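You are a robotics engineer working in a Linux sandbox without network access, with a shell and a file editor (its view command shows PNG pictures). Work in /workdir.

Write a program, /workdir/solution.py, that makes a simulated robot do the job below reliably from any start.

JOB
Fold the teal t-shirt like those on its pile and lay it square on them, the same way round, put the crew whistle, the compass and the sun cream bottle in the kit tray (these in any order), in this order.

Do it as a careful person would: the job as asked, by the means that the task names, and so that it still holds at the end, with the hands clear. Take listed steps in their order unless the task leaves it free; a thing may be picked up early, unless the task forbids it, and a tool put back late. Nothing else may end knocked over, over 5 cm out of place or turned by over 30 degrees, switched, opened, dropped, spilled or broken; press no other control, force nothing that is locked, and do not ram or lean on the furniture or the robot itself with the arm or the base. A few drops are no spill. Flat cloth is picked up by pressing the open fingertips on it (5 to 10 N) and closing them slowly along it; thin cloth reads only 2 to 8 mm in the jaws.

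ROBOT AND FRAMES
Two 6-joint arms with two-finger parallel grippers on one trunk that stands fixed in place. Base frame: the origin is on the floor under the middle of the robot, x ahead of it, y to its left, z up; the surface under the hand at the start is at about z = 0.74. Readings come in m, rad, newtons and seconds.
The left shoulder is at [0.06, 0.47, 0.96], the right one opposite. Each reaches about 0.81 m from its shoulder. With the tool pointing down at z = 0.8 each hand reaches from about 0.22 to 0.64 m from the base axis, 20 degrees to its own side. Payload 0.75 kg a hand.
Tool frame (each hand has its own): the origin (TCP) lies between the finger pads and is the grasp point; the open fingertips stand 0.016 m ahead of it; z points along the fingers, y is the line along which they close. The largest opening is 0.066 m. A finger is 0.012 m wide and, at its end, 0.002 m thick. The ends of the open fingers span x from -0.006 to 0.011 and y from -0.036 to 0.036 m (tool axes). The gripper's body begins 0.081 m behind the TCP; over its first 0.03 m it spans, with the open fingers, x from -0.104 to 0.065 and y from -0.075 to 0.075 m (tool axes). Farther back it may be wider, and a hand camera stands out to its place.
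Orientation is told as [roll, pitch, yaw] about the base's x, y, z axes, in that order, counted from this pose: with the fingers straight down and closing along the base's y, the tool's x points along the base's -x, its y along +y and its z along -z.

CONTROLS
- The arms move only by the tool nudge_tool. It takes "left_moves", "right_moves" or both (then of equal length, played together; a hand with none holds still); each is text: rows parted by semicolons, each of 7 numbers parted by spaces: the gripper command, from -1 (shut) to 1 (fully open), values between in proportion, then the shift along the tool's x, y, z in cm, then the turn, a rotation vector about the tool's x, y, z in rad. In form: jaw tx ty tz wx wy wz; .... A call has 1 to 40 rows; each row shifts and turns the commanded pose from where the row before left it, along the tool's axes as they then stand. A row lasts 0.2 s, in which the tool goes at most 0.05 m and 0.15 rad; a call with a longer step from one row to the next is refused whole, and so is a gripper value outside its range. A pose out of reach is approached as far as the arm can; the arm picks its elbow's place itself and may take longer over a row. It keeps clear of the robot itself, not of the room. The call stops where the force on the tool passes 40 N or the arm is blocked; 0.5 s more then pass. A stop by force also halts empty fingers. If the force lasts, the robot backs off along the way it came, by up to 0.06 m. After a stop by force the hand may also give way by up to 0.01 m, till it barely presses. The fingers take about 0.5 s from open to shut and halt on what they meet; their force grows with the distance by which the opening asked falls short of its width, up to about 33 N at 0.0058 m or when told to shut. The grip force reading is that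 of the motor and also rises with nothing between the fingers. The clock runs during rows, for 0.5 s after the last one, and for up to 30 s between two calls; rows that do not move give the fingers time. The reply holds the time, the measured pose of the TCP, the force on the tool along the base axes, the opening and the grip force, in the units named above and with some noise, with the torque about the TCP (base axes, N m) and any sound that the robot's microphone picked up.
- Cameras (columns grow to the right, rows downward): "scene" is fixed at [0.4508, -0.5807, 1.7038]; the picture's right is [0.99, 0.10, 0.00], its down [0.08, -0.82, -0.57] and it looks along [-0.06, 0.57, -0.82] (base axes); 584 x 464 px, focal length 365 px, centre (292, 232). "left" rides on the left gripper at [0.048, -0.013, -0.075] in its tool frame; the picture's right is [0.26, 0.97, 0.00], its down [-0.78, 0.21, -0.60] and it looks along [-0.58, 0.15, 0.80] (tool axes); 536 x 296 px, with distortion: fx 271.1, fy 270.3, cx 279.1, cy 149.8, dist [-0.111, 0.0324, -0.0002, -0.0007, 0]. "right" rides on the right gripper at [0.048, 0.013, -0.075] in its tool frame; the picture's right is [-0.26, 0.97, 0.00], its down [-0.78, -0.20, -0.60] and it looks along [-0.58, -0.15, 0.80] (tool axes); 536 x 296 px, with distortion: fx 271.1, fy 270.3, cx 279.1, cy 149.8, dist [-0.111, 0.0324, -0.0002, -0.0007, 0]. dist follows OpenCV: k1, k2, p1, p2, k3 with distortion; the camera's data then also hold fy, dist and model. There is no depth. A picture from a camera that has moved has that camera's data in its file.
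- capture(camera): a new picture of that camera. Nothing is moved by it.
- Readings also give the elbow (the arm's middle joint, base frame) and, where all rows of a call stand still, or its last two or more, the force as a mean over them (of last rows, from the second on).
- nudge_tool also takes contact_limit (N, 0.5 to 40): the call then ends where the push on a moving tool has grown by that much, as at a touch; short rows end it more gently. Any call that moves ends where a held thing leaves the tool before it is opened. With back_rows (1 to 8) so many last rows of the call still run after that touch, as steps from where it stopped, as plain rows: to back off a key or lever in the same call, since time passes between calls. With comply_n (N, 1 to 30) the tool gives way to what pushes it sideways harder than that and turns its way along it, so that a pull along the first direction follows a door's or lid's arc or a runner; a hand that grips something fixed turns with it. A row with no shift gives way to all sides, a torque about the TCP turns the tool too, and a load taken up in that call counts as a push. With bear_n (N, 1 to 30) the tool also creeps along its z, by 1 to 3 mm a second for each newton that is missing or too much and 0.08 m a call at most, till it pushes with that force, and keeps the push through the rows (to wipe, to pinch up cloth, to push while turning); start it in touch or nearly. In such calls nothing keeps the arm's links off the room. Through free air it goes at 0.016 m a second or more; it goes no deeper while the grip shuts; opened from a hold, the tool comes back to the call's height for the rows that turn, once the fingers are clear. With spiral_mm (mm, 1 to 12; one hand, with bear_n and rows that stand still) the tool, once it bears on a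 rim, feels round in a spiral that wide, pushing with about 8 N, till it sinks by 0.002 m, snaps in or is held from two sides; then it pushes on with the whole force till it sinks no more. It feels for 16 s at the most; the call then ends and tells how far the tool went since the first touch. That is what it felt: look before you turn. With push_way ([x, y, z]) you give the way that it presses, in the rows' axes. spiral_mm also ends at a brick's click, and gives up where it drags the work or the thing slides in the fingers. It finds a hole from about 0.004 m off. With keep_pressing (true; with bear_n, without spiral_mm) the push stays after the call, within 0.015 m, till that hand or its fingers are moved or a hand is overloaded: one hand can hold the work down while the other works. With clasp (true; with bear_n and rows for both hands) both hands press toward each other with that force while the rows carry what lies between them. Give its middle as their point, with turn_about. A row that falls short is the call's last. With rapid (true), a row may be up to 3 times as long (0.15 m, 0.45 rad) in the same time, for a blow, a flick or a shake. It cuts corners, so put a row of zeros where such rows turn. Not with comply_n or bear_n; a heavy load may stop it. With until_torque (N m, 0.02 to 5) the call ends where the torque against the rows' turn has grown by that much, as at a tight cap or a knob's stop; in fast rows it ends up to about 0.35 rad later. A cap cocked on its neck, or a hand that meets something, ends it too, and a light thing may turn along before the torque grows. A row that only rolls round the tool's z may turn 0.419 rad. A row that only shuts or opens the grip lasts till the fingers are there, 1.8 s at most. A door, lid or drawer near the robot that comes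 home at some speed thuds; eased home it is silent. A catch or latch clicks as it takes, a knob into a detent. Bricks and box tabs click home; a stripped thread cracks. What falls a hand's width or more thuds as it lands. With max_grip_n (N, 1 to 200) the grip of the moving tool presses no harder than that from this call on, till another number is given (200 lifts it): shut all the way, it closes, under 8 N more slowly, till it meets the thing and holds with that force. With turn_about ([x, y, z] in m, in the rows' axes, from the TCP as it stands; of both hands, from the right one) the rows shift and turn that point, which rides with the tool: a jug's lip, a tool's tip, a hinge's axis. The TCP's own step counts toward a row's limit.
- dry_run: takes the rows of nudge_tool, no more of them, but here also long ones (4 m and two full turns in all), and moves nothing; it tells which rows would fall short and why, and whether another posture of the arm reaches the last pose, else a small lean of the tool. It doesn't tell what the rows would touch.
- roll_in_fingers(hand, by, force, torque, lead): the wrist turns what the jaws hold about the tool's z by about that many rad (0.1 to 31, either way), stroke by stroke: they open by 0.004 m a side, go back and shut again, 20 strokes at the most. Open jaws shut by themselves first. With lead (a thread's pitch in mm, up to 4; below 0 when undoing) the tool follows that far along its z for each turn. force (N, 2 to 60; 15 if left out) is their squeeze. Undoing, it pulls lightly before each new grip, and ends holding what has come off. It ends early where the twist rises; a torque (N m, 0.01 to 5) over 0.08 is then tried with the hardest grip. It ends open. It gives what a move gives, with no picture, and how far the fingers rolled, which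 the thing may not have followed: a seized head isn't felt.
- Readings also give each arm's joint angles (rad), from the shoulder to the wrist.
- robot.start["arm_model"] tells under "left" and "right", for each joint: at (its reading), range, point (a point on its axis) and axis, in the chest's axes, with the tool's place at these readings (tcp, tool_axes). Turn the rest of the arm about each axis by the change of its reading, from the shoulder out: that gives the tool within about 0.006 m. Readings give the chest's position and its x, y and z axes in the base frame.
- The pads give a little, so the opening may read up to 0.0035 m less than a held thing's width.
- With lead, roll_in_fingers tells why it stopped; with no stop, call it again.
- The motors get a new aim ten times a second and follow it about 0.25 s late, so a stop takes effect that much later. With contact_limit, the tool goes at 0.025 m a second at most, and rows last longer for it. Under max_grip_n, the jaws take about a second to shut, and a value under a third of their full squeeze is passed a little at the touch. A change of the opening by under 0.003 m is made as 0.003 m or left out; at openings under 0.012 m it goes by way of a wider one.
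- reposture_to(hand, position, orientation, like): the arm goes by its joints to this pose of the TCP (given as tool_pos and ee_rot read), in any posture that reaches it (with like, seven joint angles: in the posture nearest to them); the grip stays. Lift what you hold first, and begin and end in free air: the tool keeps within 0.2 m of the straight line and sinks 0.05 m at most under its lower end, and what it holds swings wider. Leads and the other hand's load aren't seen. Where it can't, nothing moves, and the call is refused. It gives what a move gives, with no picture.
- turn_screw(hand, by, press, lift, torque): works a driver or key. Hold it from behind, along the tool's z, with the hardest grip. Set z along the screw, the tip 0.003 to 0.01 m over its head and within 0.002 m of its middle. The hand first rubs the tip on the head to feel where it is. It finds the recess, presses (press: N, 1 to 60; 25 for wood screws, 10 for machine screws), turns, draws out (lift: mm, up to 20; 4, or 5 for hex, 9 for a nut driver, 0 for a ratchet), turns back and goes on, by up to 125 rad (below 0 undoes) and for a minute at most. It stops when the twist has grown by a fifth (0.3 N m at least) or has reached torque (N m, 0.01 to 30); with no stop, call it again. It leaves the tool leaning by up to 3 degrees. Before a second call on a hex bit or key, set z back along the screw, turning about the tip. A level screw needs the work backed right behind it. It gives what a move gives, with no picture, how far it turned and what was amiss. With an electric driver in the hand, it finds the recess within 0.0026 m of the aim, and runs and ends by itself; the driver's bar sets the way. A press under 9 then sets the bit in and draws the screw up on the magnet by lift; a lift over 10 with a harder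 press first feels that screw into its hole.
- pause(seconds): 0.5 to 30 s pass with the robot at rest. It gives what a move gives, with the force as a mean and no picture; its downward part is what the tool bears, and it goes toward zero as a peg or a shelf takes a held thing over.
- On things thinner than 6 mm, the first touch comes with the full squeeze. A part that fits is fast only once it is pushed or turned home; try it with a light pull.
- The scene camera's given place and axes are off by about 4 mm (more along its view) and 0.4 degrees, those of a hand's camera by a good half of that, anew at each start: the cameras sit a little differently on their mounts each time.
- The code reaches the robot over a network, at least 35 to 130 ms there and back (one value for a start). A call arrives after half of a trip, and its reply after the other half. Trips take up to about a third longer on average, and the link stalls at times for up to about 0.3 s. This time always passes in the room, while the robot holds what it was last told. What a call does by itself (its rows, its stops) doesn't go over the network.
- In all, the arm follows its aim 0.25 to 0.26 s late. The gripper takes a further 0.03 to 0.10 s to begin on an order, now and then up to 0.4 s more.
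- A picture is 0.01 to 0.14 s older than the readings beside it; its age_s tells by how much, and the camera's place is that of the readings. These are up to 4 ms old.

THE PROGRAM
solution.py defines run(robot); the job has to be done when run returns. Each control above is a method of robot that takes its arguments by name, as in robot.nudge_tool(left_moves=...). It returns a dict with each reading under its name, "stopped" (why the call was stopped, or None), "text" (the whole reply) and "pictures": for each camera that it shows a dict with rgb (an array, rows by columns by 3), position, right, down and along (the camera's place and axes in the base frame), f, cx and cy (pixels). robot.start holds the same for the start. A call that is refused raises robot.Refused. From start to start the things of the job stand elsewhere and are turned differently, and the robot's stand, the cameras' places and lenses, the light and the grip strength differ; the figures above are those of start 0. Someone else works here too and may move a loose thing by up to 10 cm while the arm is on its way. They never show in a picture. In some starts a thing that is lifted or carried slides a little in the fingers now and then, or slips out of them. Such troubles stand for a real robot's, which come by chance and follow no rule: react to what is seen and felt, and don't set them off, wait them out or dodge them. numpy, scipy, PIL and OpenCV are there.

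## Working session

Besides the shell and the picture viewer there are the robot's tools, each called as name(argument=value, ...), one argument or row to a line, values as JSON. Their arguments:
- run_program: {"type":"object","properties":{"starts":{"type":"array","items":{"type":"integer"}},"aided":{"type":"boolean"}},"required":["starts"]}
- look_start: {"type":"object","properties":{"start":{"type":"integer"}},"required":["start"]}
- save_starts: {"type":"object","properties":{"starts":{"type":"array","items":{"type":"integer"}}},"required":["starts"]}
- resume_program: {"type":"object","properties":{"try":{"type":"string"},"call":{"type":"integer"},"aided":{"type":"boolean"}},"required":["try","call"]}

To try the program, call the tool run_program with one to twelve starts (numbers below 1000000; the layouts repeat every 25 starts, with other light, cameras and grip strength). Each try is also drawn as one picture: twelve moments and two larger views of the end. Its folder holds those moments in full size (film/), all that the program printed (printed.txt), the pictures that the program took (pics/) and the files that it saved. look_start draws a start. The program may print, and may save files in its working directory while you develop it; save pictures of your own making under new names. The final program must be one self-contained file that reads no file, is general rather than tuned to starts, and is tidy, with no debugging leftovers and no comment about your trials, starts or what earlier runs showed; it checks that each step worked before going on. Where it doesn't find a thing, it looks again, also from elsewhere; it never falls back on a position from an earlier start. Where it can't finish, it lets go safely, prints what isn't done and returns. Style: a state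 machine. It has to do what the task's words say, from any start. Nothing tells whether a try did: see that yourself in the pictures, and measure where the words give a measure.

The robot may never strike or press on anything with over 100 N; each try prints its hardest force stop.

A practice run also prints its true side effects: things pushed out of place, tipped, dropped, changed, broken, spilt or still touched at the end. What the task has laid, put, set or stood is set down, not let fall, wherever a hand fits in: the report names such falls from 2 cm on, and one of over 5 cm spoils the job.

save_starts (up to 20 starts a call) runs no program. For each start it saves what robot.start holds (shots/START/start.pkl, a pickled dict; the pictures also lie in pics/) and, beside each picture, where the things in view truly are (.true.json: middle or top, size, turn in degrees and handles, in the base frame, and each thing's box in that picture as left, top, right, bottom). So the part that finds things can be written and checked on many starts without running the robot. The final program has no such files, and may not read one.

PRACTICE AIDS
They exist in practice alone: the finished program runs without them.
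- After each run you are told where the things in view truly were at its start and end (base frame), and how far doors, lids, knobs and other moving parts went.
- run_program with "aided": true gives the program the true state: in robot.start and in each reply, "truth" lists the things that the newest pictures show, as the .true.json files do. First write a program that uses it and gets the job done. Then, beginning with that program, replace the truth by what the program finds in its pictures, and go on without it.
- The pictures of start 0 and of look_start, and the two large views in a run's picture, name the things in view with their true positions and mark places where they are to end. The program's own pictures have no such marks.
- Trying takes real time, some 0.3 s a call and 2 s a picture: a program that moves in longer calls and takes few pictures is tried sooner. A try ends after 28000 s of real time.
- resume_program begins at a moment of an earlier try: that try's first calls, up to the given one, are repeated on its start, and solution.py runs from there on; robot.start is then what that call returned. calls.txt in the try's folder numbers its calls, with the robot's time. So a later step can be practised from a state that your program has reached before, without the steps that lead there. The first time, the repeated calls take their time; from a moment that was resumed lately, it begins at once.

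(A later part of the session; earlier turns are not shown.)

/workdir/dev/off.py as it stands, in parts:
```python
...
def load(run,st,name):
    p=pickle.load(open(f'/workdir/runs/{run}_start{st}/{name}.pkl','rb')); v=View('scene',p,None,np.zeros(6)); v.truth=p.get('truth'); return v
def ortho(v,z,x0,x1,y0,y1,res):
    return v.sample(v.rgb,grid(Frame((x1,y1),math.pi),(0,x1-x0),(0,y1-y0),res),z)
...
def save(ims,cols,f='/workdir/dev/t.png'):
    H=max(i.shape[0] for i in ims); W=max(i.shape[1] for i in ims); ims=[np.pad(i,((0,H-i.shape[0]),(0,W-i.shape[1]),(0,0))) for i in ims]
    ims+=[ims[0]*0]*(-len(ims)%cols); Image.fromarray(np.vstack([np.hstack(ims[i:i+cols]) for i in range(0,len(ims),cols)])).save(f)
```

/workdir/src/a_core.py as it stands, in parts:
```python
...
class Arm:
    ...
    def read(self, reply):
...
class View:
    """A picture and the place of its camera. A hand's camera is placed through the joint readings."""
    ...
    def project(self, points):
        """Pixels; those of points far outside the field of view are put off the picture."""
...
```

```bash
cd /workdir && cat src/c_cloth.py; cat dev/shim.py dev/e13.py dev/tail.py
```

```text
# ---------------------------------------------------------------- handling the shirt

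FOLD_LINE = 0.098                      # the side folds' distance from the shirt's middle
HEM_AT = 0.238                         # how far out the hem is to lie: clear of the robot, with the sleeves in reach


class Pinch:
    """A pinch at the cloth's edge: one finger on the cloth at a spot, the other outward of it on the table."""

    def __init__(self, spot, outward, yaw, gap, lean=(0.0, 0.0), force=12.0, thickness=0.0):
        self.spot, self.outward, self.yaw, self.gap = spot, outward, yaw, gap
        self.lean, self.force, self.thickness = np.array(lean, float), force, thickness

    def pose(self, arm, height, gap=None):
        """The hand's pose with the lower fingertip at this height over the table."""
        gap = self.gap if gap is None else gap
        pose = Pose(self.spot, TABLE, self.yaw, self.lean, gap)
        axes = arm.place(pose)[1]
        across = axes[:, 1] * np.sign(axes[:2, 1] @ self.outward)
        return pose.but(by=across[:2] * gap / 2, up=height + abs(across[2]) * (gap / 2 + 0.002) + 0.006 * abs(axes[2, 0]))


def holds_cloth(arm):
    return 0.0012 < arm.gap < 0.02


def hover(rig, pinches, height=0.05):
    paths = {}
    for hand, pinch in pinches.items():
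        arm = rig.arms[hand]
        over = pinch.pose(arm, pinch.thickness + height)
        paths[hand] = [over]
        if np.linalg.norm(over.xy - arm.goal.xy) > 0.04:
            paths[hand] = [arm.goal.but(z=max(0.86, arm.goal.z)), over.but(z=max(0.86, over.z)), over]
    rig.move(paths)


def press_and_close(rig, pinches):
    """Presses the open fingertips down and closes them along the table. Gives the hands that got no cloth."""
    arms = rig.arms
    rig.move({hand: [pinch.pose(arms[hand], pinch.thickness + 0.016)] for hand, pinch in pinches.items()})
    depth = {hand: (pinch.force - 3) * arms[hand].give(pinch.spot) - 0.002 for hand, pinch in pinches.items()}
    rig.move({hand: [pinch.pose(arms[hand], 0.006), pinch.pose(arms[hand], -depth[hand])]
              for hand, pinch in pinches.items()}, step=0.01, loaded=True)
    for _ in range(3):
        light = {hand: pinch for hand, pinch in pinches.items() if arms[hand].force[2] < 0.75 * pinch.force}
        if not light:
            break
        for hand, pinch in light.items():
            depth[hand] += max(0.0015, (pinch.force - max(3, arms[hand].force[2])) * arms[hand].give(pinch.spot))
        rig.move({hand: [pinch.pose(arms[hand], -depth[hand])] for hand, pinch in light.items()}, loaded=True)
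    if V.get('pics'): [rig.look(hand, 'pa_' + hand[0]) for hand in pinches]
    rig.move({hand: [pinch.pose(arms[hand], -depth[hand] - 0.03 * (pinch.gap - gap), gap)
                     for gap in np.linspace(pinch.gap, 0, 5)[1:]] for hand, pinch in pinches.items()}, loaded=True)
    if V.get('pics'): [rig.look(hand, 'pb_' + hand[0]) for hand in pinches]
    log('PINCH', G.tag, {hand[0]: arms[hand].gap for hand in pinches})
    return [hand for hand in pinches if not holds_cloth(arms[hand])]


def pinch_up(rig, hands, plan, look_first=True):
    """Pinches the cloth with these hands. plan(hand, view) gives a pinch, by a hand's picture if there is one."""
    pinches = {hand: plan(hand, None) for hand in hands}
    for attempt in range(4):
        hover(rig, pinches)
        if look_first or attempt:
            pinches = {hand: plan(hand, rig.look(hand, G.tag + '_' + hand[0])) for hand in pinches}
        for hand, pinch in pinches.items():
            pinch.lean -= pinch.outward * (0.0, 0.04, -0.03, 0.07)[attempt]
            sideways = pinch.outward[::-1] * (1, -1)
            for _ in range(6 * (pinch.spot[0] < 0.3)):
                if rig.clears_body(hand, pinch.pose(rig.arms[hand], -0.008).but(by=(-0.005, 0.0))):
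                    break
                pinch.lean -= 0.06 * sideways * np.sign(sideways[0])
                log('   more lean', hand, pinch.lean)
        pinches = {hand: pinches[hand] for hand in press_and_close(rig, pinches)}
        if not pinches:
            return
        rig.move({hand: [pinch.pose(rig.arms[hand], 0.003), pinch.pose(rig.arms[hand], 0.02)]
                  for hand, pinch in pinches.items()})
    raise Failed('the cloth could not be pinched')


def fold_over(rig, hand, target, height):
    """Carries the pinched cloth over an arc to a target, lays it down and lets go."""
    arm = rig.arms[hand]
    begin, path = arm.goal.but(xy=arm.tip[:2]), []
    for angle in np.linspace(0, math.pi, 7)[1:]:
        part = (1 - math.cos(angle)) / 4 + angle / (2 * math.pi)
        path.append(begin.but(by=(target - begin.xy) * part,
                              z=TABLE + height * math.sin(angle) + 0.021 * part + (0.008 if angle < 2 else 0)))
    rig.move({hand: path}, step=0.025)
    held = holds_cloth(arm)
    onward, wide = unit(target - begin.xy), arm.goal.but(gap=0.05)
    rig.move({hand: [wide, wide.but(by=onward * 0.002), wide.but(by=onward * 0.01, z=0.87)]}, step=0.025)
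    return held


def calibration_views(rig, shirt):
    views = []
    for u, v, z, yaw in ((0.07, 0.15, 0.86, 1.57), (0.17, 0.12, 0.88, 1.57), (0.19, 0.17, 0.86, 0.0), (0.31, 0.21, 0.89, -1.57)):
        paths = {}
        for hand in HANDS:
            spot = np.maximum(shirt.at(u, SIDE[hand] * v), (0.30, -1.0))
            paths[hand] = [Pose(spot, z, shirt.angle + SIDE[hand] * yaw, gap=OPEN)]
            if not views:
                paths[hand].insert(0, paths[hand][0].but(z=0.93))
        rig.move(paths)
        views += [rig.look(hand, 'cal_' + hand[0]) for hand in HANDS]
    return views


SLEEVE_GRIP = np.array([0.305, 0.2145])


def sleeve_pinch(shirt, hand, view, swung=0.0):
    """The pinch at a cuff; the sleeve may have swung about the neck toward the hem."""
    side = SIDE[hand]
    frame = shirt.moved(0.44, side * 0.05, side * swung).moved(-0.44, -side * 0.05)
    if view:
        frame, fit = fit_outline([view], frame, OUTLINE, (0.305, side * 0.23), 0.09, turn_spread=0.15)
        log('   sleeve', hand, np.round(shirt.local(frame.at(*SLEEVE_GRIP * (1, side))), 3), round(frame.angle - shirt.angle, 2), fit)
    return Pinch(frame.at(*SLEEVE_GRIP * (1, side)), side * shirt.v, shirt.angle, 0.036, -side * shirt.v * 0.02, 9.0)


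def draw_out(rig, shirt):
    """Draws the flat shirt away from the robot by its sleeves."""
    G.tag = 'draw'
    pinch_up(rig, HANDS, lambda hand, view: sleeve_pinch(shirt, hand, view), look_first=False)
    drawn = shirt.moved(u=HEM_AT - shirt.origin[0])
    paths = {}
    for hand in HANDS:
        held = rig.arms[hand].goal.but(z=TABLE + 0.008)
        far = held.but(xy=drawn.at(*(SLEEVE_GRIP + (0.008, 0.004)) * (1, SIDE[hand])))
        wide = far.but(gap=0.05, by=-drawn.u * 0.005)
        paths[hand] = [held, far, wide, wide.but(up=0.002), wide.but(by=SIDE[hand] * drawn.v * 0.01, z=0.87)]
    rig.move(paths, step=0.02)
    rig.move({hand: [Pose(drawn.at(0.10, SIDE[hand] * 0.12), 0.88, drawn.angle + SIDE[hand] * 1.0, gap=OPEN)] for hand in HANDS})
    drawn, fit = fit_outline([rig.look(hand, 'drawn_' + hand[0]) for hand in HANDS], drawn, OUTLINE, (0.0, 0.0), 0.25)
    log('   drawn', drawn.origin, drawn.angle, fit)
    return drawn


def fold_hem_corners(rig, shirt, look_first):
    grip_u, grip_v = 0.03, 0.1665 - 0.025

    def plan(hand, view):
        side, frame = SIDE[hand], shirt
        if view:
            frame, fit = fit_outline([view], shirt, OUTLINE, (grip_u + 0.02, side * 0.1665), 0.08)
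            log('   hem', hand, np.round(shirt.local(frame.at(grip_u, side * grip_v)), 3), fit)
        return Pinch(frame.at(grip_u, side * grip_v), side * shirt.v, shirt.angle, 0.037, -side * shirt.v * 0.02)

    G.tag = 'hem'
    pinch_up(rig, HANDS, plan, look_first)
    for hand in ('right', 'left'):
        side = SIDE[hand]
        fold_over(rig, hand, shirt.at(grip_u, side * (2 * FOLD_LINE - grip_v - 0.004)), 0.75 * (grip_v - FOLD_LINE))
        rig.move({hand: [Pose(shirt.at(0.24, side * 0.2), 0.87, shirt.angle, gap=0.04)]})


def fold_sleeves(rig, shirt):
    G.tag = 'slv'
    pinch_up(rig, HANDS, lambda hand, view: sleeve_pinch(shirt, hand, view, swung=0.21))
    grip_u, grip_v = SLEEVE_GRIP
    for hand in ('right', 'left'):
        side = SIDE[hand]
        fold_over(rig, hand, shirt.at(grip_u - 0.005, side * (2 * FOLD_LINE - grip_v - 0.004)), 0.75 * (grip_v - FOLD_LINE))
        rig.move({hand: [Pose(shirt.at(0.16, side * 0.24), 0.9, shirt.angle + side * 0.6, gap=0.04)]})


def fold_in_half(rig, shirt):
    grip_u, grip_v, slant, lean = V['hu'], 0.062, math.radians(V['phi']), V['lam']
    corners = {}

    def plan(hand, view):
        side, frame = SIDE[hand], shirt
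        if view:
            frame, fit = fit_outline([view], shirt, rectangle(0, 0.4, FOLD_LINE), (0.0, side * FOLD_LINE), 0.075, CLOTH + 0.002)
            log('   corner', hand, np.round(shirt.local(frame.at(0, side * FOLD_LINE)), 3), round(frame.angle - shirt.angle, 2), fit)
        corners[hand] = frame.at(0, side * FOLD_LINE)
        outward = heading(shirt.angle + side * (math.pi - slant))
        inward = heading(shirt.angle - side * (math.pi / 2 + slant))
        return Pinch(frame.at(grip_u, side * grip_v), outward, shirt.angle + side * (math.pi / 2 - slant),
                     grip_u / math.cos(slant) + 0.014, inward * lean - outward * V['hdip'], 15.0, 0.012)

    G.tag = 'half'
    pinch_up(rig, HANDS, plan)
    strip = Frame(np.mean(list(corners.values()), 0), shirt.angle)

    def held(hand, spot, z, part):
        side, now = SIDE[hand], slant * (1 - 2 * part)
        if part > 0.5: now *= V['mirror']
        return Pose(spot + strip.v * side * grip_v, z, strip.angle + side * (math.pi / 2 - now),
                    heading(strip.angle - side * (math.pi / 2 + now)) * (lean + (0.35 - lean) * min(1, 2 * part))
                    - strip.u * V['back'] * max(0, 2 * part - 1))

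    rig.move({hand: [held(hand, strip.at(grip_u + 0.01, 0), 0.79, 0.1), held(hand, strip.at(0.03, 0), 0.87, 0.35),
                     held(hand, strip.at(0.25 - strip.origin[0], 0), 0.92, 0.45)]
              for hand in HANDS}, step=0.03)
    view = rig.look('scene', 's3_')
    top, fit = fit_outline([view], strip.moved(u=0.127 - strip.origin[0]), OUTLINE, (0.435, 0.0), 0.09, reach=0.04)
    log('   neck', np.round(top.at(0.435, 0), 3), round(top.angle, 2), fit, [rig.arms[h].gap for h in HANDS])
    neck = strip.local(top.at(0.435, 0))
    end, radius = neck[0] - 0.02 - grip_u, (0.415 - 2 * grip_u) / 2
    rig.move({hand: [held(hand, strip.at(end - radius * (1 - math.sin(a) / 2 - a / math.pi), neck[1]),
                          TABLE + 0.036 + 0.8 * radius * math.cos(a), 0.5 + a / math.pi)
                     for a in np.linspace(0, math.pi / 2, 5)] for hand in HANDS}, step=0.03)
    paths = {}
    for hand in HANDS:
        wide = rig.arms[hand].goal.but(gap=V['rgap'])
        swept = wide.but(by=strip.u * V['sweep'], up=V['sup'])
        paths[hand] = [wide, wide.but(by=strip.u * 0.002), swept, swept.but(by=strip.v * SIDE[hand] * 0.02, up=0.04),
                       swept.but(by=strip.v * SIDE[hand] * 0.1 - strip.u * 0.04, z=0.92)]
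    rig.move(paths, step=0.025)
    return strip.moved(neck[0] - 0.435, neck[1])


PILE_TOP = TABLE + 0.042
PILE_LENGTH, PILE_WIDTH = 0.229, 0.189


def side_of(view, frame, direction, low, high, z):
    """How far out along a direction of the frame the cloth's edge lies, between two corners of a window."""
    _, places, normals = cloth_outline(view, z)
    points, facing = frame.local(places), normals @ np.array([frame.u, frame.v]).T @ direction
    inside = (facing > 0.8) & (points > low).all(1) & (points < high).all(1)
    return np.median(points[inside] @ direction) if inside.sum() > 8 else np.nan


def measure_packet(rig, shirt):
    """The half-folded shirt's frame, with its origin in the middle of the fold, its length and its width."""
    view = rig.look_down('right', shirt.at(0.325, 0), 1.13)
    z = TABLE + 0.012
    packet, fit = fit_outline([view], shirt.moved(u=0.215), rectangle(0, 0.4, FOLD_LINE), (0.05, 0.0), 0.16, z)
    near = side_of(view, packet, (-1, 0), (-0.03, -0.05), (0.03, 0.05), z)
    left = side_of(view, packet, (0, 1), (0.02, 0.06), (0.2, 0.13), z)
    right = side_of(view, packet, (0, -1), (0.02, -0.13), (0.2, -0.06), z)
    far = side_of(view, packet, (1, 0), (0.17, -0.025), (0.28, 0.025), CLOTH)
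    log('   packet', packet.origin, round(packet.angle, 3), fit, np.round([near, left, right, far], 3))
    near, left, right, far = np.where(np.isnan([near, left, right, far]), (0, FOLD_LINE, FOLD_LINE, 0.22), (near, left, right, far))
    return packet.moved(-near, (left - right) / 2), far + near + 0.011, left + right


def lay_on_pile(rig, packet, length, pile):
    hand, arm, inset = 'right', rig.arms['right'], V['ti']
    G.tag = 'tr'
    pinch_up(rig, [hand], lambda hand, view: Pinch(packet.at(inset, 0), -packet.u, packet.angle - math.pi / 2, inset + 0.016,
                                                   packet.u * 0.05, 14.0, 0.02), look_first=False)
    slip = packet.local(arm.tip)[1]
    hang = length - V['loss']
    held = arm.goal
    rig.move({hand: [held.but(z=0.78), held.but(z=TABLE + 0.8 * hang, by=packet.u * 0.04),
                     held.but(z=PILE_TOP + hang + 0.06, by=packet.u * 0.06 + (0, -0.04), lean=(0, 0))]}, step=0.03)
    far = pile.at(length / 2 + V['far'], -slip)
    above = arm.goal.but(xy=far, yaw=pile.angle + math.pi / 2)
    rig.move({hand: [above.toward(arm.goal, 0.5), above]})
    rig.look('scene', 's5_')
    end = pile.at(length / 2 - hang, -slip)
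    path = [above.but(z=PILE_TOP + hang + 0.005)]
    for part in np.linspace(0, 1, 6)[1:]:
        path.append(above.but(xy=far + (end - far) * part, lean=pile.u * 0.3 * part,
                              z=PILE_TOP + 0.018 + (hang - 0.013) * (1 - part) + 0.02 * math.sin(math.pi * part)))
    rig.move({hand: path}, step=0.02)
    log('   laid', slip, pile.local(arm.tip), arm.gap)
    wide = arm.goal.but(gap=0.035)
    rig.move({hand: [wide.but(up=0.001), wide.but(up=0.002), wide.but(by=-pile.u * 0.015, up=0.006),
                     wide.but(by=-pile.u * 0.012, up=0.1)]}, step=0.03)


# ================= dev shim
import os, re, time, pickle
from PIL import Image
np.set_printoptions(precision=4, suppress=True, linewidth=200)
LOG=open('log.txt','w'); T0=time.time()
def log(*a): print(*a,file=LOG,flush=True)
START=int(re.findall(r'start(\d+)',os.getcwd())[-1]) if 'start' in os.getcwd() else 0
import sys as _sys
_move,_look,_take,_init=Rig.move,Rig.look,Rig.take,Rig.__init__
class G: n=0; truth=None; shots=0; rig=None
def init(s,robot):
    if 'arm_model' not in robot.start: robot.start['arm_model']=pickle.load(open('/workdir/shots/0/start.pkl','rb'))['arm_model']
    _init(s,robot); s.reply=robot.start; G.truth=robot.start.get('truth'); G.rig=s
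def take(s,reply):
    G.n+=1
    for l in reply['text'].split('\n'):
        if any(w in l for w in ('short','sound','heard','reach','body')): log('      !',l[:230])
    return _take(s,reply)
def move(s,paths,*a,**k):
    ok=_move(s,paths,*a,**k); f=_sys._getframe(1)
    for h in paths:
        A=s.arms[h]
        log(f"{f.f_code.co_name[:10]:10s} c{G.n} t={s.reply['time']:.0f}/{time.time()-T0:.0f} {h[0]} {np.round(A.tip,3)} e={np.round((A.tip-paths[h][-1].point)*1000)} tilt={math.degrees(math.acos(min(1,-A.axes[2,2]))):.0f} F={np.round(A.force)} gap={A.gap}",(s.stopped or '')[:90])
    return ok
def thing(name):
    c=[t for t in G.truth or [] if t['name']==name and 'centre' in t]
    return max(c,key=lambda t:t['centre'][2]) if c else None
def look(s,camera,name=None):
    out=s.robot.capture(camera=camera); G.n+=1; v=View(camera,out['pictures'][camera],s.arms.get(camera),s.errors[camera]); name=name or f'{_sys._getframe(1).f_code.co_name}_{camera[0]}'
    k=0
    while os.path.exists(f'{name}{k}.pkl'): k+=1
    name=f'{name}{k}'; p=dict(out['pictures'][camera]); p.update(position=v.position,right=v.axes[:,0],down=v.axes[:,1],along=v.axes[:,2],truth=out.get('truth'))
    pickle.dump(p,open(name+'.pkl','wb')); Image.fromarray(v.rgb).save(name+'.png')
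    if camera=='scene' and out.get('truth'):
        G.truth=out['truth']; t=thing('teal t-shirt')
        if t: log('    ',name,'c%d'%G.n,t.get('own_corners'),t.get('neck'),t.get('top_z'))
    return v
_correct=Rig.correct
def correct(s,errors):
    pickle.dump(errors,open('errors.pkl','wb')); _correct(s,errors)
    for h in HANDS: log('offsets',h,np.round(np.degrees(errors[h][6:]),1))
Rig.move,Rig.look,Rig.take,Rig.__init__,Rig.correct=move,look,take,init,correct
B=dict(phi=40,lam=0.45,hu=0.028,hdip=0.02,mirror=1,back=0,rgap=0.025,sweep=0.045,sup=0.0,ti=0.04,loss=0.03,far=0.01)
VARIANTS={1:dict(),5:dict(back=0.4),9:dict(back=0.4,mirror=0,ti=0.034),19:dict(mirror=0,sup=-0.006),18:dict(sup=-0.006,ti=0.034),20:dict(back=0.4,sup=-0.006,rgap=0.015),10:dict(back=0.6,rgap=0.035),7:dict(sup=0.006,ti=0.034)}
V=dict(B,**VARIANTS.get(START,{}))
def run(robot):
    rig=Rig(robot); rig.park(); view=rig.look('scene','s0_'); shirt=find_flat_shirt(view); log(V); t=thing('folded teal t-shirt')
    shirt=calibrate([view],shirt)[0]
    shirt,errors,fit=calibrate([view]+calibration_views(rig,shirt),shirt); rig.correct(errors); log(shirt.origin,shirt.angle,fit)
    true=Frame(t['centre'][:2],math.radians(t['yaw']+90))
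    v=rig.look_down('right',true.origin,1.16)
    pile,fit=fit_outline([v],true,rectangle(-0.1145,0.3,0.0945),(-0.04,0),0.14,PILE_TOP-0.008); log('   pile',true.local(pile.origin),pile.angle-true.angle,fit)
    pickle.dump(vars(pile),open('pile.pkl','wb'))
    try:
        near=shirt.origin[0]<0.21
        if near: shirt=draw_out(rig,shirt)
        fold_hem_corners(rig,shirt,near)
        fold_sleeves(rig,shirt); rig.look('scene','s2_')
        shirt=fold_in_half(rig,shirt)
        rig.move({'left':[Pose((0.40,0.36),0.95,math.pi/2,gap=OPEN)]})
        packet,length,width=measure_packet(rig,shirt); log('   size',length,width); rig.look('scene','s4_')
        lay_on_pile(rig,packet,length,pile)
        rig.look_down('right',true.origin,1.16)
        rig.move({'left':[Pose((0.40,0.3),0.95,-math.pi/2,gap=OPEN),Pose((true.origin[0],-0.04),0.84,-math.pi/2,(0,-0.6),gap=OPEN)]}); rig.look('left','side')
    except Failed as e: log('FAILED',e)
    rig.park(); rig.look('scene','s6_'); t=thing('teal t-shirt')
    log('RESULT',np.round(true.local(t['centre']),3),'neck',np.round(true.local(t['neck']),3),np.round(true.local(t['corners']),3).tolist(),t['top_z'])

_run=run
def run(robot):
    try: _run(robot)
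    except Exception:
        import traceback; log('CRASH',traceback.format_exc())
```

```bash
cd /workdir && cat dev/e6.py dev/off.py dev/grid.py dev/mont.py dev/fake.py; ls runs/016_start1 runs/016_start1/*/ | head -100; cat runs/016_start1/log.txt | tail -60
```

```text
def run(robot):
    b=Bot(robot); b.snap('scene','t0'); R=b.R; h='right'; pile=b.thing('folded teal t-shirt'); log(pile)
    b.move({'left':[K(0.40,0.30,0.86,-math.pi/2,(0,-0.7),0.066)]},'eye')
    def look(n): b.snap('scene',n); b.snap('left',n+'l')
    look('t0')
    b.pinch({h:((0.375+0.04,0.05),np.array([-1,0]),-math.pi/2,(0.1,0))},0.056,top=0.02,rows=5,name='tr')
    b.move({h:[R.at(z=0.77)]},'lift',step=0.02); look('t1')
    b.move({h:[R.at(z=0.82,dx=0.015)]},'lift',step=0.02); look('t2')
    b.move({h:[R.at(z=0.77,dx=-0.04)]},'down',step=0.02); look('t3')
    # turn about a point behind the packet's middle
    c=R.key[:2]+[0.16,0]; ks=[]
    for t in np.linspace(0,math.pi/2,7)[1:]:
        ks.append(R.at(xy=c+0.16*np.array([-math.cos(t),-math.sin(t)])+np.array([-0.16,0.0])*t/(math.pi/2),yaw=-math.pi/2+t,lean=(0,0)))
    b.move({h:ks},'turn',step=0.02); look('t4')
    px,py=pile['centre'][:2]
    b.move({h:[R.at(z=0.84,y=py+0.14,x=px),R.at(z=0.84,y=py+0.06,x=px)]},'climb',step=0.02); look('t5')
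    b.move({h:[R.at(z=0.81,y=py+0.0),R.at(z=0.80,y=py-0.09)]},'drag',step=0.02); look('t6')
    b.let_go({h:(0,-1)},gap=0.035); b.park([h]); look('t7')
import pickle,json,time,sys,glob,os
from PIL import Image
for f in sorted(glob.glob('/workdir/src/[a-b]*.py')): exec(open(f).read())
np.set_printoptions(precision=3,suppress=True,linewidth=200)
def load(run,st,name):
    p=pickle.load(open(f'/workdir/runs/{run}_start{st}/{name}.pkl','rb')); v=View('scene',p,None,np.zeros(6)); v.truth=p.get('truth'); return v
def ortho(v,z,x0,x1,y0,y1,res):
    return v.sample(v.rgb,grid(Frame((x1,y1),math.pi),(0,x1-x0),(0,y1-y0),res),z)
def draw(im,P,x1,y1,res,col,closed=True):
    q=np.round((np.array([y1,x1])-np.asarray(P)[:,::-1])/res*8).astype(np.int32)
    if closed: cv2.polylines(im,[q],True,col,1,cv2.LINE_AA,3)
    else:
        for a in q//8: cv2.circle(im,(int(a[0]),int(a[1])),0,col,-1)
def save(ims,cols,f='/workdir/dev/t.png'):
    H=max(i.shape[0] for i in ims); W=max(i.shape[1] for i in ims); ims=[np.pad(i,((0,H-i.shape[0]),(0,W-i.shape[1]),(0,0))) for i in ims]
    ims+=[ims[0]*0]*(-len(ims)%cols); Image.fromarray(np.vstack([np.hstack(ims[i:i+cols]) for i in range(0,len(ims),cols)])).save(f)
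import sys; sys.path.insert(0,'/workdir/dev')
from rect import *
import glob, os
# usage: grid.py run starts name:x0:x1:y0:y1:z,... res  (columns = starts)
run=sys.argv[1]; starts=sys.argv[2].split(','); res=float(sys.argv[4]); rows=[]
for spec in sys.argv[3].split(','):
    n,*v=spec.split(':'); x0,x1,y0,y1,z=map(float,v); row=[]
    for s in starts:
        d=glob.glob(f'/workdir/runs/{run}_start{s}')[0]; f=f'{d}/{n}.pkl'
        if os.path.exists(f):
            im=top(pickle.load(open(f,'rb')),z,x0,x1,y0,y1,res,grid=False); im=np.clip(im.astype(float)*1.35,0,255).astype(np.uint8)
            for x in np.arange(0.2,x1,0.1):
                if x>x0: im[min(im.shape[0]-1,max(0,int(round((x1-x)/res)))),::8]=(255,0,0)
            for y in np.arange(-0.6,y1,0.1):
                c=int(round((y1-y)/res))
                if 0<=c<im.shape[1]: im[::8,c]=(255,0,0)
        else: im=np.zeros((len(np.arange(x1,x0,-res)),len(np.arange(y1,y0,-res)),3),np.uint8)
        cv2.putText(im,f'{s} {n}',(2,12),0,0.45,(0,0,255),1); row.append(im)
    rows.append(np.hstack(row))
W=max(r.shape[1] for r in rows)
Image.fromarray(np.vstack([np.pad(r,((0,0),(0,W-r.shape[1]),(0,0))) for r in rows])).save('/workdir/dev/t.png')
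import sys, numpy as np, cv2
from PIL import Image
# usage: mont.py out cols scale files...
out, cols, sc = sys.argv[1], int(sys.argv[2]), float(sys.argv[3])
ims=[]
for f in sys.argv[4:]:
    im=np.array(Image.open(f).convert('RGB'))
    im=cv2.resize(im,None,fx=sc,fy=sc,interpolation=cv2.INTER_CUBIC if sc>1 else cv2.INTER_AREA)
    cv2.putText(im,f.split('/')[-1][:-4],(3,12),0,0.45,(255,255,0),1); ims.append(im)
H=max(i.shape[0] for i in ims); W=max(i.shape[1] for i in ims)
rows=[]
for r in range(0,len(ims),cols):
    h=max(i.shape[0] for i in ims[r:r+cols]); row=np.zeros((h,W*cols,3),np.uint8)
    for k,i in enumerate(ims[r:r+cols]): row[:i.shape[0],k*W:k*W+i.shape[1]]=i
    rows.append(row)
Image.fromarray(np.vstack(rows)).save(out)
"""kinematic stand-in: checks row limits and counts time"""
import pickle, sys, os, json, numpy as np, importlib.util
from scipy.spatial.transform import Rotation as Rot
R0=np.diag([-1.,1,-1])
class Fake:
    class Refused(Exception): pass
    def __init__(s,n):
        s.start=pickle.load(open(f'/workdir/shots/{n}/start.pkl','rb')); s.start['truth']=json.load(open(f'/workdir/shots/{n}/pics/000_scene.true.json'))['things']
        s.st=dict(s.start); s.calls=0
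    def nudge_tool(s,**kw):
        s.calls+=1; n=set()
        for h in ('left','right'):
            if h+'_moves' not in kw: continue
            p=np.array(s.st[h+'_tool_pos']); R=Rot.from_euler('xyz',s.st[h+'_ee_rot']).as_matrix()@R0
            rows=kw[h+'_moves'].split(';'); n.add(len(rows)); assert 1<=len(rows)<=40
            for r in rows:
                v=np.array(r.split(),float); assert abs(v[0])<=1 and np.linalg.norm(v[1:4])<=5 and np.linalg.norm(v[4:])<=0.15,(r,)
                p=p+R@v[1:4]/100; R=R@Rot.from_rotvec(v[4:]).as_matrix()
                s.st[h+'_tool_pos']=list(p); s.st[h+'_ee_rot']=list(Rot.from_matrix(R@R0.T).as_euler('xyz')); s.st[h+'_finger_gap']=max(0.004,(v[0]+1)*0.033); s.joints(h)
        assert len(n)==1
        s.st["stopped"]=None; s.st["time"]+=0.2*n.pop()+0.6; s.st['pictures']={}
        return dict(s.st)
    def reposture_to(s,hand,position,orientation,like=None):
        s.st[hand+'_tool_pos']=list(position); s.st[hand+'_ee_rot']=list(orientation); s.joints(hand); return dict(s.st)
    def joints(s,h):
        from kin import Kin
        k=Kin(s.start['arm_model'][h],np.array(s.start['chest position'])); q=np.array(s.st[h+'_joint angles'])
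        q[k.k]=k.ik(np.array(s.st[h+'_tool_pos']),Rot.from_euler('xyz',s.st[h+'_ee_rot']).as_matrix()@R0,q[k.k]); s.st[h+'_joint angles']=list(q)
        if abs(q[6])>3.03 or abs(q[4])>3.03 or q[5]>2.19 or q[1]>1.215 or q[3]<0.04: print('JOINT LIMIT',h,np.round(q,2),'call',s.calls)
    def dry_run(s,**k): return {'text':'ok'}
    def capture(s,camera):
        s.calls+=1
        return dict(truth=s.st['truth'],text='',pictures={camera:s.start['pictures'][camera]})
if __name__=='__main__':
    n=int(sys.argv[1]); d=f'/tmp/fake_start{n}'; os.makedirs(d,exist_ok=True); os.chdir(d)
    sp=importlib.util.spec_from_file_location('sol','/workdir/solution.py'); m=importlib.util.module_from_spec(sp); sp.loader.exec_module(m)
    f=Fake(n); m.run(f); print('time',f.st['time'],'calls',f.calls)
runs/016_start1:
cal_l0.pkl
cal_l0.png
cal_l1.pkl
cal_l1.png
cal_l2.pkl
cal_l2.png
cal_l3.pkl
cal_l3.png
cal_r0.pkl
cal_r0.png
cal_r1.pkl
cal_r1.png
cal_r2.pkl
cal_r2.png
cal_r3.pkl
cal_r3.png
calls.txt
errors.pkl
film
film.png
half_l0.pkl
half_l0.png
half_r0.pkl
half_r0.png
log.txt
look_down_r0.pkl
look_down_r0.png
look_down_r1.pkl
look_down_r1.png
look_down_r2.pkl
look_down_r2.png
pics
pile.pkl
printed.txt
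s0_0.pkl
s0_0.png
s2_0.pkl
s2_0.png
s3_0.pkl
s3_0.png
s4_0.pkl
s4_0.png
s5_0.pkl
s5_0.png
s6_0.pkl
s6_0.png
side0.pkl
side0.png
slv_l0.pkl
slv_l0.png
slv_r0.pkl
slv_r0.png
solution.py

runs/016_start1/film/:
00_0s.png
01_10s.png
02_23s.png
03_40s.png
04_51s.png
05_65s.png
06_75s.png
07_80s.png
08_92s.png
09_108s.png
10_128s.png
11_132s.png

runs/016_start1/pics/:
000_left.json
000_left.png
000_right.json
000_right.png
000_scene.json
000_scene.png
002_scene.json
002_scene.png
004_left.json
004_left.png
005_right.json
005_right.png
008_left.json
008_left.png
009_right.json
009_right.png
011_left.json
011_left.png
012_right.json
012_right.png
015_left.json
015_left.png
016_right.json
016_right.png
019_right.json
019_right.png
038_left.json
038_left.png
039_right.json
039_right.png
press_and_ c31 t=46/185 r [ 0.495 -0.148  0.756] e=[-3.  0. -0.] tilt=1 F=[2. 1. 2.] gap=0.0353 
press_and_ c32 t=48/192 l [0.493 0.269 0.739] e=[2. 1. 1.] tilt=1 F=[-7.  4.  4.] gap=0.0367 
press_and_ c32 t=48/192 r [ 0.502 -0.147  0.744] e=[4. 2. 7.] tilt=2 F=[-8. -6.  7.] gap=0.0351 
press_and_ c33 t=49/208 l [0.498 0.268 0.738] e=[6. 1. 3.] tilt=2 F=[-4.  2.  8.] gap=0.0365 
press_and_ c34 t=50/224 r [ 0.503 -0.146  0.743] e=[5. 3. 9.] tilt=2 F=[-8. -5.  7.] gap=0.0351 
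press_and_ c35 t=51/235 l [0.498 0.267 0.739] e=[ 7. -0.  5.] tilt=2 F=[-2.  3.  7.] gap=0.0365 
press_and_ c36 t=52/255 l [0.498 0.254 0.739] e=[7. 4. 6.] tilt=2 F=[-7.  5. 10.] gap=0.0023 
press_and_ c36 t=52/255 r [ 0.504 -0.128  0.744] e=[ 7.  2. 11.] tilt=2 F=[-8. -8.  8.] gap=0.0023 
PINCH slv {'l': 0.0023, 'r': 0.0023}
fold_over  c37 t=56/306 r [0.524 0.081 0.761] e=[ 3. -2. -0.] tilt=39 F=[3. 3. 1.] gap=0.0023 
fold_over  c38 t=58/331 r [0.52  0.098 0.88 ] e=[-2.  5. 10.] tilt=42 F=[ 8.  9. -1.] gap=0.0496 
fold_sleev c39 t=61/371 r [ 0.384 -0.184  0.896] e=[ 0. -2. -4.] tilt=1 F=[5. 4. 0.] gap=0.0405 
fold_over  c40 t=65/419 l [0.521 0.038 0.763] e=[-0.  0.  2.] tilt=11 F=[-1.  2.  2.] gap=0.0023 
fold_over  c41 t=67/434 l [0.523 0.03  0.869] e=[ 0.  3. -1.] tilt=16 F=[-2.  2. -3.] gap=0.0504 
fold_sleev c42 t=70/437 l [0.382 0.299 0.902] e=[4. 0. 2.] tilt=0 F=[ 6. -4.  1.] gap=0.0414 
     s2_0 c43 [[0.243, 0.018, 0.76], [0.241, 0.088, 0.757], [0.551, 0.015, 0.767], [0.535, 0.051, 0.752]] [0.655, 0.053, 0.742] 0.771
hover      c44 t=72/441 l [0.227 0.132 0.801] e=[-1. -2. -4.] tilt=26 F=[ 0. -2.  2.] gap=0.0504 
hover      c44 t=72/441 r [ 0.228 -0.023  0.804] e=[-2. -1. -1.] tilt=26 F=[2. 1. 2.] gap=0.0506 
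   corner left [-0.003  0.098] 0.02 [0.08  0.076]
   corner right [ 0.002 -0.093] 0.04 [0.048 0.072]
press_and_ c47 t=74/444 l [0.228 0.135 0.771] e=[ 1.  0. -0.] tilt=26 F=[ 1. -1.  3.] gap=0.0504 
press_and_ c47 t=74/444 r [ 0.232 -0.013  0.772] e=[0. 3. 1.] tilt=26 F=[-2. -6.  2.] gap=0.0506 
press_and_ c48 t=75/454 l [0.225 0.134 0.744] e=[-2. -1.  4.] tilt=26 F=[-3.  4.  8.] gap=0.0502 
press_and_ c48 t=75/454 r [ 0.234 -0.016  0.742] e=[2. 0. 6.] tilt=26 F=[-3. -6. 10.] gap=0.0504 
press_and_ c49 t=76/467 l [0.227 0.131 0.743] e=[ 1. -4.  6.] tilt=26 F=[-3.  6. 11.] gap=0.05 
press_and_ c49 t=76/467 r [ 0.236 -0.011  0.743] e=[5. 4. 9.] tilt=26 F=[-2. -5. 12.] gap=0.0502 
press_and_ c50 t=77/478 l [0.228 0.13  0.743] e=[ 1. -5.  8.] tilt=26 F=[-3.  6. 14.] gap=0.05 
press_and_ c51 t=78/495 l [0.245 0.113 0.744] e=[-1. -6. 11.] tilt=27 F=[-7.  6. 15.] gap=0.0055 
press_and_ c51 t=78/495 r [0.251 0.006 0.742] e=[ 1.  6. 11.] tilt=27 F=[-5. -7. 13.] gap=0.0053 
PINCH half {'l': 0.0055, 'r': 0.0053}
fold_in_ha c52 t=80/518 l [0.248 0.119 0.925] e=[-1. -2.  5.] tilt=21 F=[-0.  0. -4.] gap=0.0034 
fold_in_ha c52 t=80/518 r [ 0.251 -0.005  0.923] e=[ 1. -2.  3.] tilt=21 F=[ 0. -1. -4.] gap=0.0036 
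     s3_0 c53 [[0.259, 0.021, 0.93], [0.262, 0.083, 0.928], [0.469, 0.022, 0.767], [0.452, 0.058, 0.752]] [0.572, 0.062, 0.742] 0.945
   neck [0.563 0.07 ] 0.03 [0.    0.176] [0.0034, 0.0036]
fold_in_ha c54 t=84/564 l [0.513 0.137 0.772] e=[-1.  5. -4.] tilt=20 F=[-6.  3.  2.] gap=0.0034 
fold_in_ha c54 t=84/564 r [0.516 0.005 0.772] e=[ 1. -3. -4.] tilt=20 F=[-9. -9.  2.] gap=0.0036 
fold_in_ha c55 t=87/582 l [0.516 0.234 0.921] e=[-2.  2.  1.] tilt=20 F=[ 8. -3. -0.] gap=0.0254 
fold_in_ha c55 t=87/582 r [ 0.523 -0.091  0.919] e=[ 1.  1. -1.] tilt=20 F=[ 8.  6. -1.] gap=0.0254 
run        c56 t=89/585 l [0.406 0.359 0.951] e=[ 6. -1.  1.] tilt=0 F=[ 6. -2. -0.] gap=0.0659 
look_down  c57 t=92/587 r [0.458 0.083 1.05 ] e=[-4. -4. 10.] tilt=45 F=[2. 3. 0.] gap=0.0659 
   packet [0.3444 0.07  ] 0.017 [0.32 0.08] [0.004 0.101 0.1   0.218]
   size 0.2325768502309895 0.20019807696477876
     s4_0 c59 [[0.554, 0.013, 0.752], [0.552, 0.12, 0.752], [0.474, 0.022, 0.759], [0.453, 0.058, 0.751]] [0.573, 0.062, 0.742] 0.779
hover      c60 t=94/592 r [0.356 0.073 0.81 ] e=[ 3.  2. -5.] tilt=8 F=[ 0. -2.  1.] gap=0.0561 
press_and_ c61 t=95/593 r [0.353 0.069 0.776] e=[ 0. -2. -4.] tilt=6 F=[-0. -1.  1.] gap=0.0561 
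press_and_ c62 t=97/603 r [0.351 0.072 0.742] e=[-2.  1.  8.] tilt=7 F=[ 2.  2. 16.] gap=0.0565 
press_and_ c63 t=98/623 r [0.377 0.079 0.742] e=[-3.  8. 13.] tilt=13 F=[-3.  1. 11.] gap=0.0078 
PINCH tr {'r': 0.0078}
lay_on_pil c64 t=102/668 r [0.44  0.034 1.048] e=[-0.  1.  4.] tilt=29 F=[ 3.  4. -1.] gap=0.0053 
lay_on_pil c65 t=108/730 r [ 0.463 -0.297  1.043] e=[ 0.  0. -1.] tilt=0 F=[8. 3. 3.] gap=0.0046 
     s5_0 c66 [[0.484, -0.283, 0.821], [0.432, -0.397, 0.851], [0.457, -0.289, 0.903], [0.441, -0.315, 0.926]] [0.441, -0.331, 0.845] 1.063
lay_on_pil c67 t=112/785 r [ 0.249 -0.29   0.801] e=[-1.  2.  1.] tilt=17 F=[1. 2. 4.] gap=0.0046 
   laid 0.007811711373238816 [-0.0878 -0.0063] 0.0046
lay_on_pil c68 t=114/799 r [ 0.238 -0.294  0.899] e=[-1. -3. -1.] tilt=18 F=[-1.  0. -3.] gap=0.0347 
look_down  c69 t=120/806 r [ 0.327 -0.313  1.07 ] e=[2. 2. 0.] tilt=20 F=[-5. -1. -3.] gap=0.0638 
run        c71 t=128/814 l [ 0.334 -0.042  0.84 ] e=[-4. -2. -0.] tilt=35 F=[-4.  5.  1.] gap=0.0659 
park       c73 t=132/819 l [0.298 0.5   0.984] e=[-2. -0.  4.] tilt=0 F=[ 1.  0. -4.] gap=0.0359 
park       c73 t=132/819 r [ 0.297 -0.499  0.984] e=[-3.  1.  4.] tilt=1 F=[2. 0. 3.] gap=0.0363 
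     s6_0 c74 [[0.46, -0.265, 0.79], [0.403, -0.4, 0.772], [0.393, -0.29, 0.79], [0.366, -0.326, 0.796]] [0.426, -0.325, 0.783] 0.835
RESULT [ 0.006 -0.013] neck [ 0.088 -0.021] [[0.073, -0.104], [0.118, 0.057], [-0.063, 0.067], [-0.089, -0.084]] 0.835
```

View /workdir/start0/pics/000_scene.png

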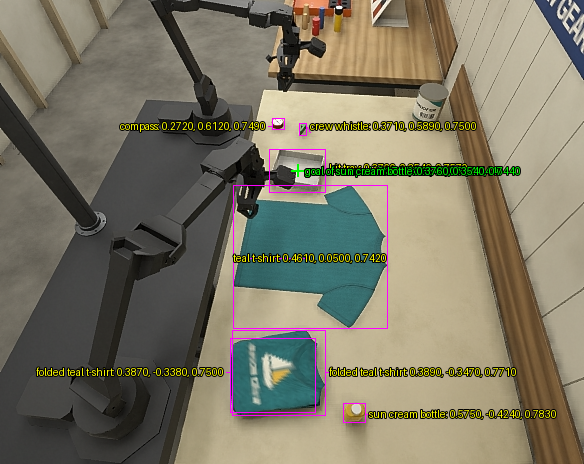

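```bash
cd /workdir && python - <<'E'
exec(open('dev/off.py').read())
ims=[]
for st in (1,5,9,19):
    v=load('016',st,'s5_0'); p=v.project(np.array([0.45,-0.32,0.92])).astype(int)
    im=np.pad(v.rgb,((100,100),(100,100),(0,0)))[p[1]+30:p[1]+170,p[0]+30:p[0]+170]; ims.append(cv2.resize(im,(300,300),interpolation=cv2.INTER_CUBIC))
for st in (1,5,9,19):
    v=load('016',st,'look_down_r2'); ims.append(ortho(v,0.79,0.2,0.56,-0.5,-0.14,0.0012))
for st in (1,5,9,19):
    v=load('016',st,'look_down_r1'); ims.append(ortho(v,0.755,0.28,0.64,-0.13,0.23,0.0012))
save([np.clip(i*1.3,0,255).astype(np.uint8) for i in ims],4)
E
```

```text
(no output)
```

View /workdir/dev/t.png

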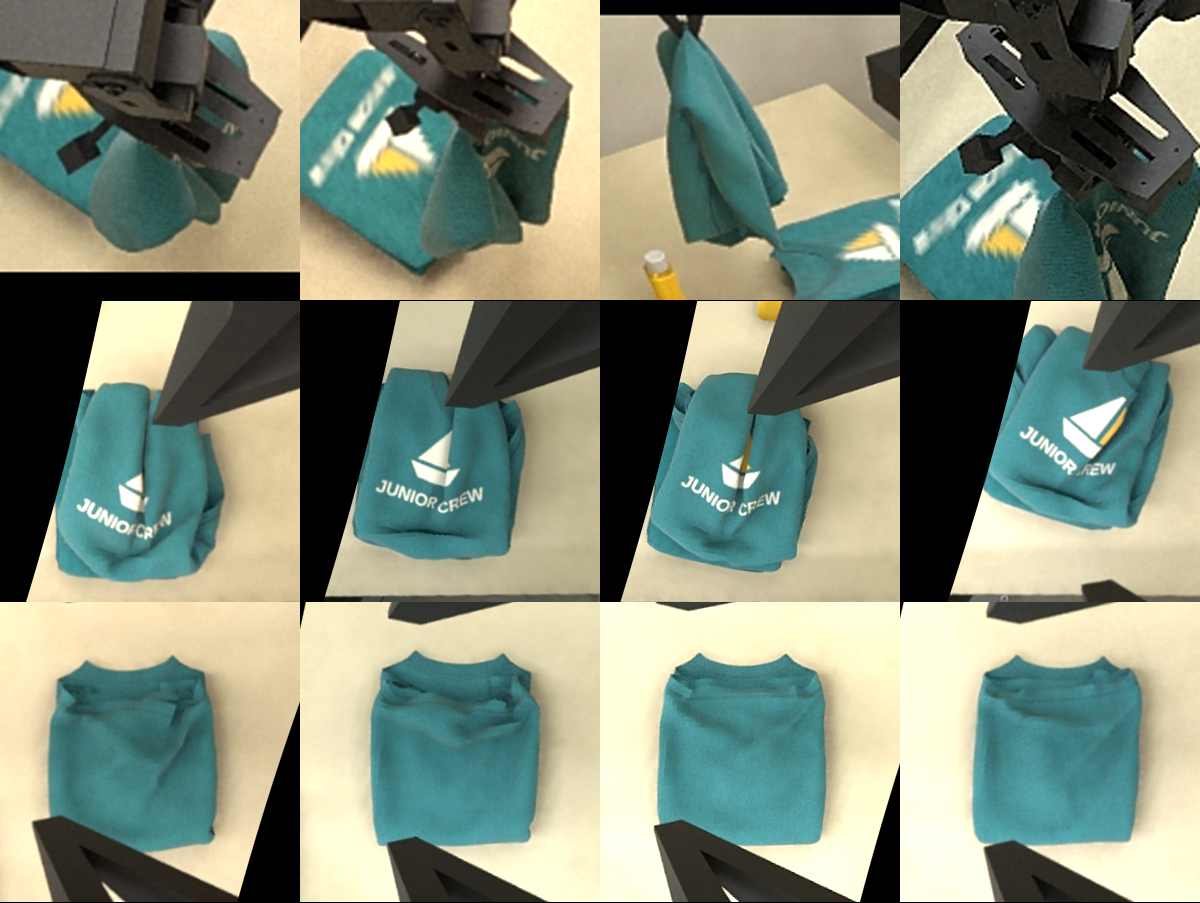

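```bash
cd /workdir && python - <<'E'
exec(open('dev/off.py').read())
ims=[]
for st in (2,3,9,12,18,20):
    s=pickle.load(open(f'shots/{st}/start.pkl','rb')); v=View('scene',s['pictures']['scene'],None,np.zeros(6))
    im=ortho(v,0.74,0.1,1.05,-1.0,0.9,0.003).copy()
    for y in np.arange(-1.0,0.9,0.1): im[::6,min(im.shape[1]-1,int((0.9-y)/0.003))]=(255,0,0) if abs(y)>0.01 else (0,0,255)
    for x in np.arange(0.2,1.05,0.1): im[int((1.05-x)/0.003),::6]=(255,0,0)
    ims.append(im)
save(ims,2)
T=json.load(open('shots/9/pics/000_scene.true.json'))
for t in T['things']: print({k:v for k,v in t.items() if k not in('box',)})
E
```

```text
{'name': 'teal t-shirt', 'centre': [0.461, 0.05, 0.742], 'corners': [[0.229, -0.117, 0.742], [0.576, -0.203, 0.743], [0.576, 0.302, 0.743], [0.23, 0.216, 0.742]], 'top_z': 0.748, 'own_corners': [[0.229, -0.117, 0.742], [0.23, 0.216, 0.742], [0.576, 0.302, 0.743], [0.576, -0.203, 0.743]], 'lies_open': 1.0, 'neck': [0.664, 0.05, 0.742]}
{'name': 'crew whistle', 'centre': [0.267, 0.516, 0.75], 'size': [0.056, 0.023, 0.02], 'yaw': -11.0, 'tilt': 0, 'foot_top_z': [0.74, 0.76]}
{'name': 'kit tray', 'top': [0.363, 0.368, 0.744], 'size': [0.14, 0.16], 'yaw': -123.0}
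{'name': 'compass', 'centre': [0.333, 0.638, 0.749], 'size': [0.048, 0.048, 0.019], 'yaw': 39.0, 'tilt': 0, 'foot_top_z': [0.74, 0.759]}
{'name': 'sun cream bottle', 'centre': [0.577, -0.355, 0.783], 'size': [0.042, 0.028, 0.086], 'yaw': 83.0, 'tilt': 0, 'foot_top_z': [0.74, 0.826]}
{'name': 'kit tray', 'centre': [0.363, 0.368, 0.757], 'size': [0.15, 0.17, 0.035], 'yaw': -123.0, 'tilt': 0, 'foot_top_z': [0.74, 0.775]}
{'name': 'folded teal t-shirt', 'centre': [0.352, -0.295, 0.771], 'size': [0.189, 0.229, 0.021], 'yaw': -100.0, 'tilt': 0, 'foot_top_z': [0.761, 0.782]}
{'name': 'folded teal t-shirt', 'centre': [0.35, -0.296, 0.75], 'size': [0.189, 0.229, 0.021], 'yaw': -103.0, 'tilt': 0, 'foot_top_z': [0.738, 0.762]}
```

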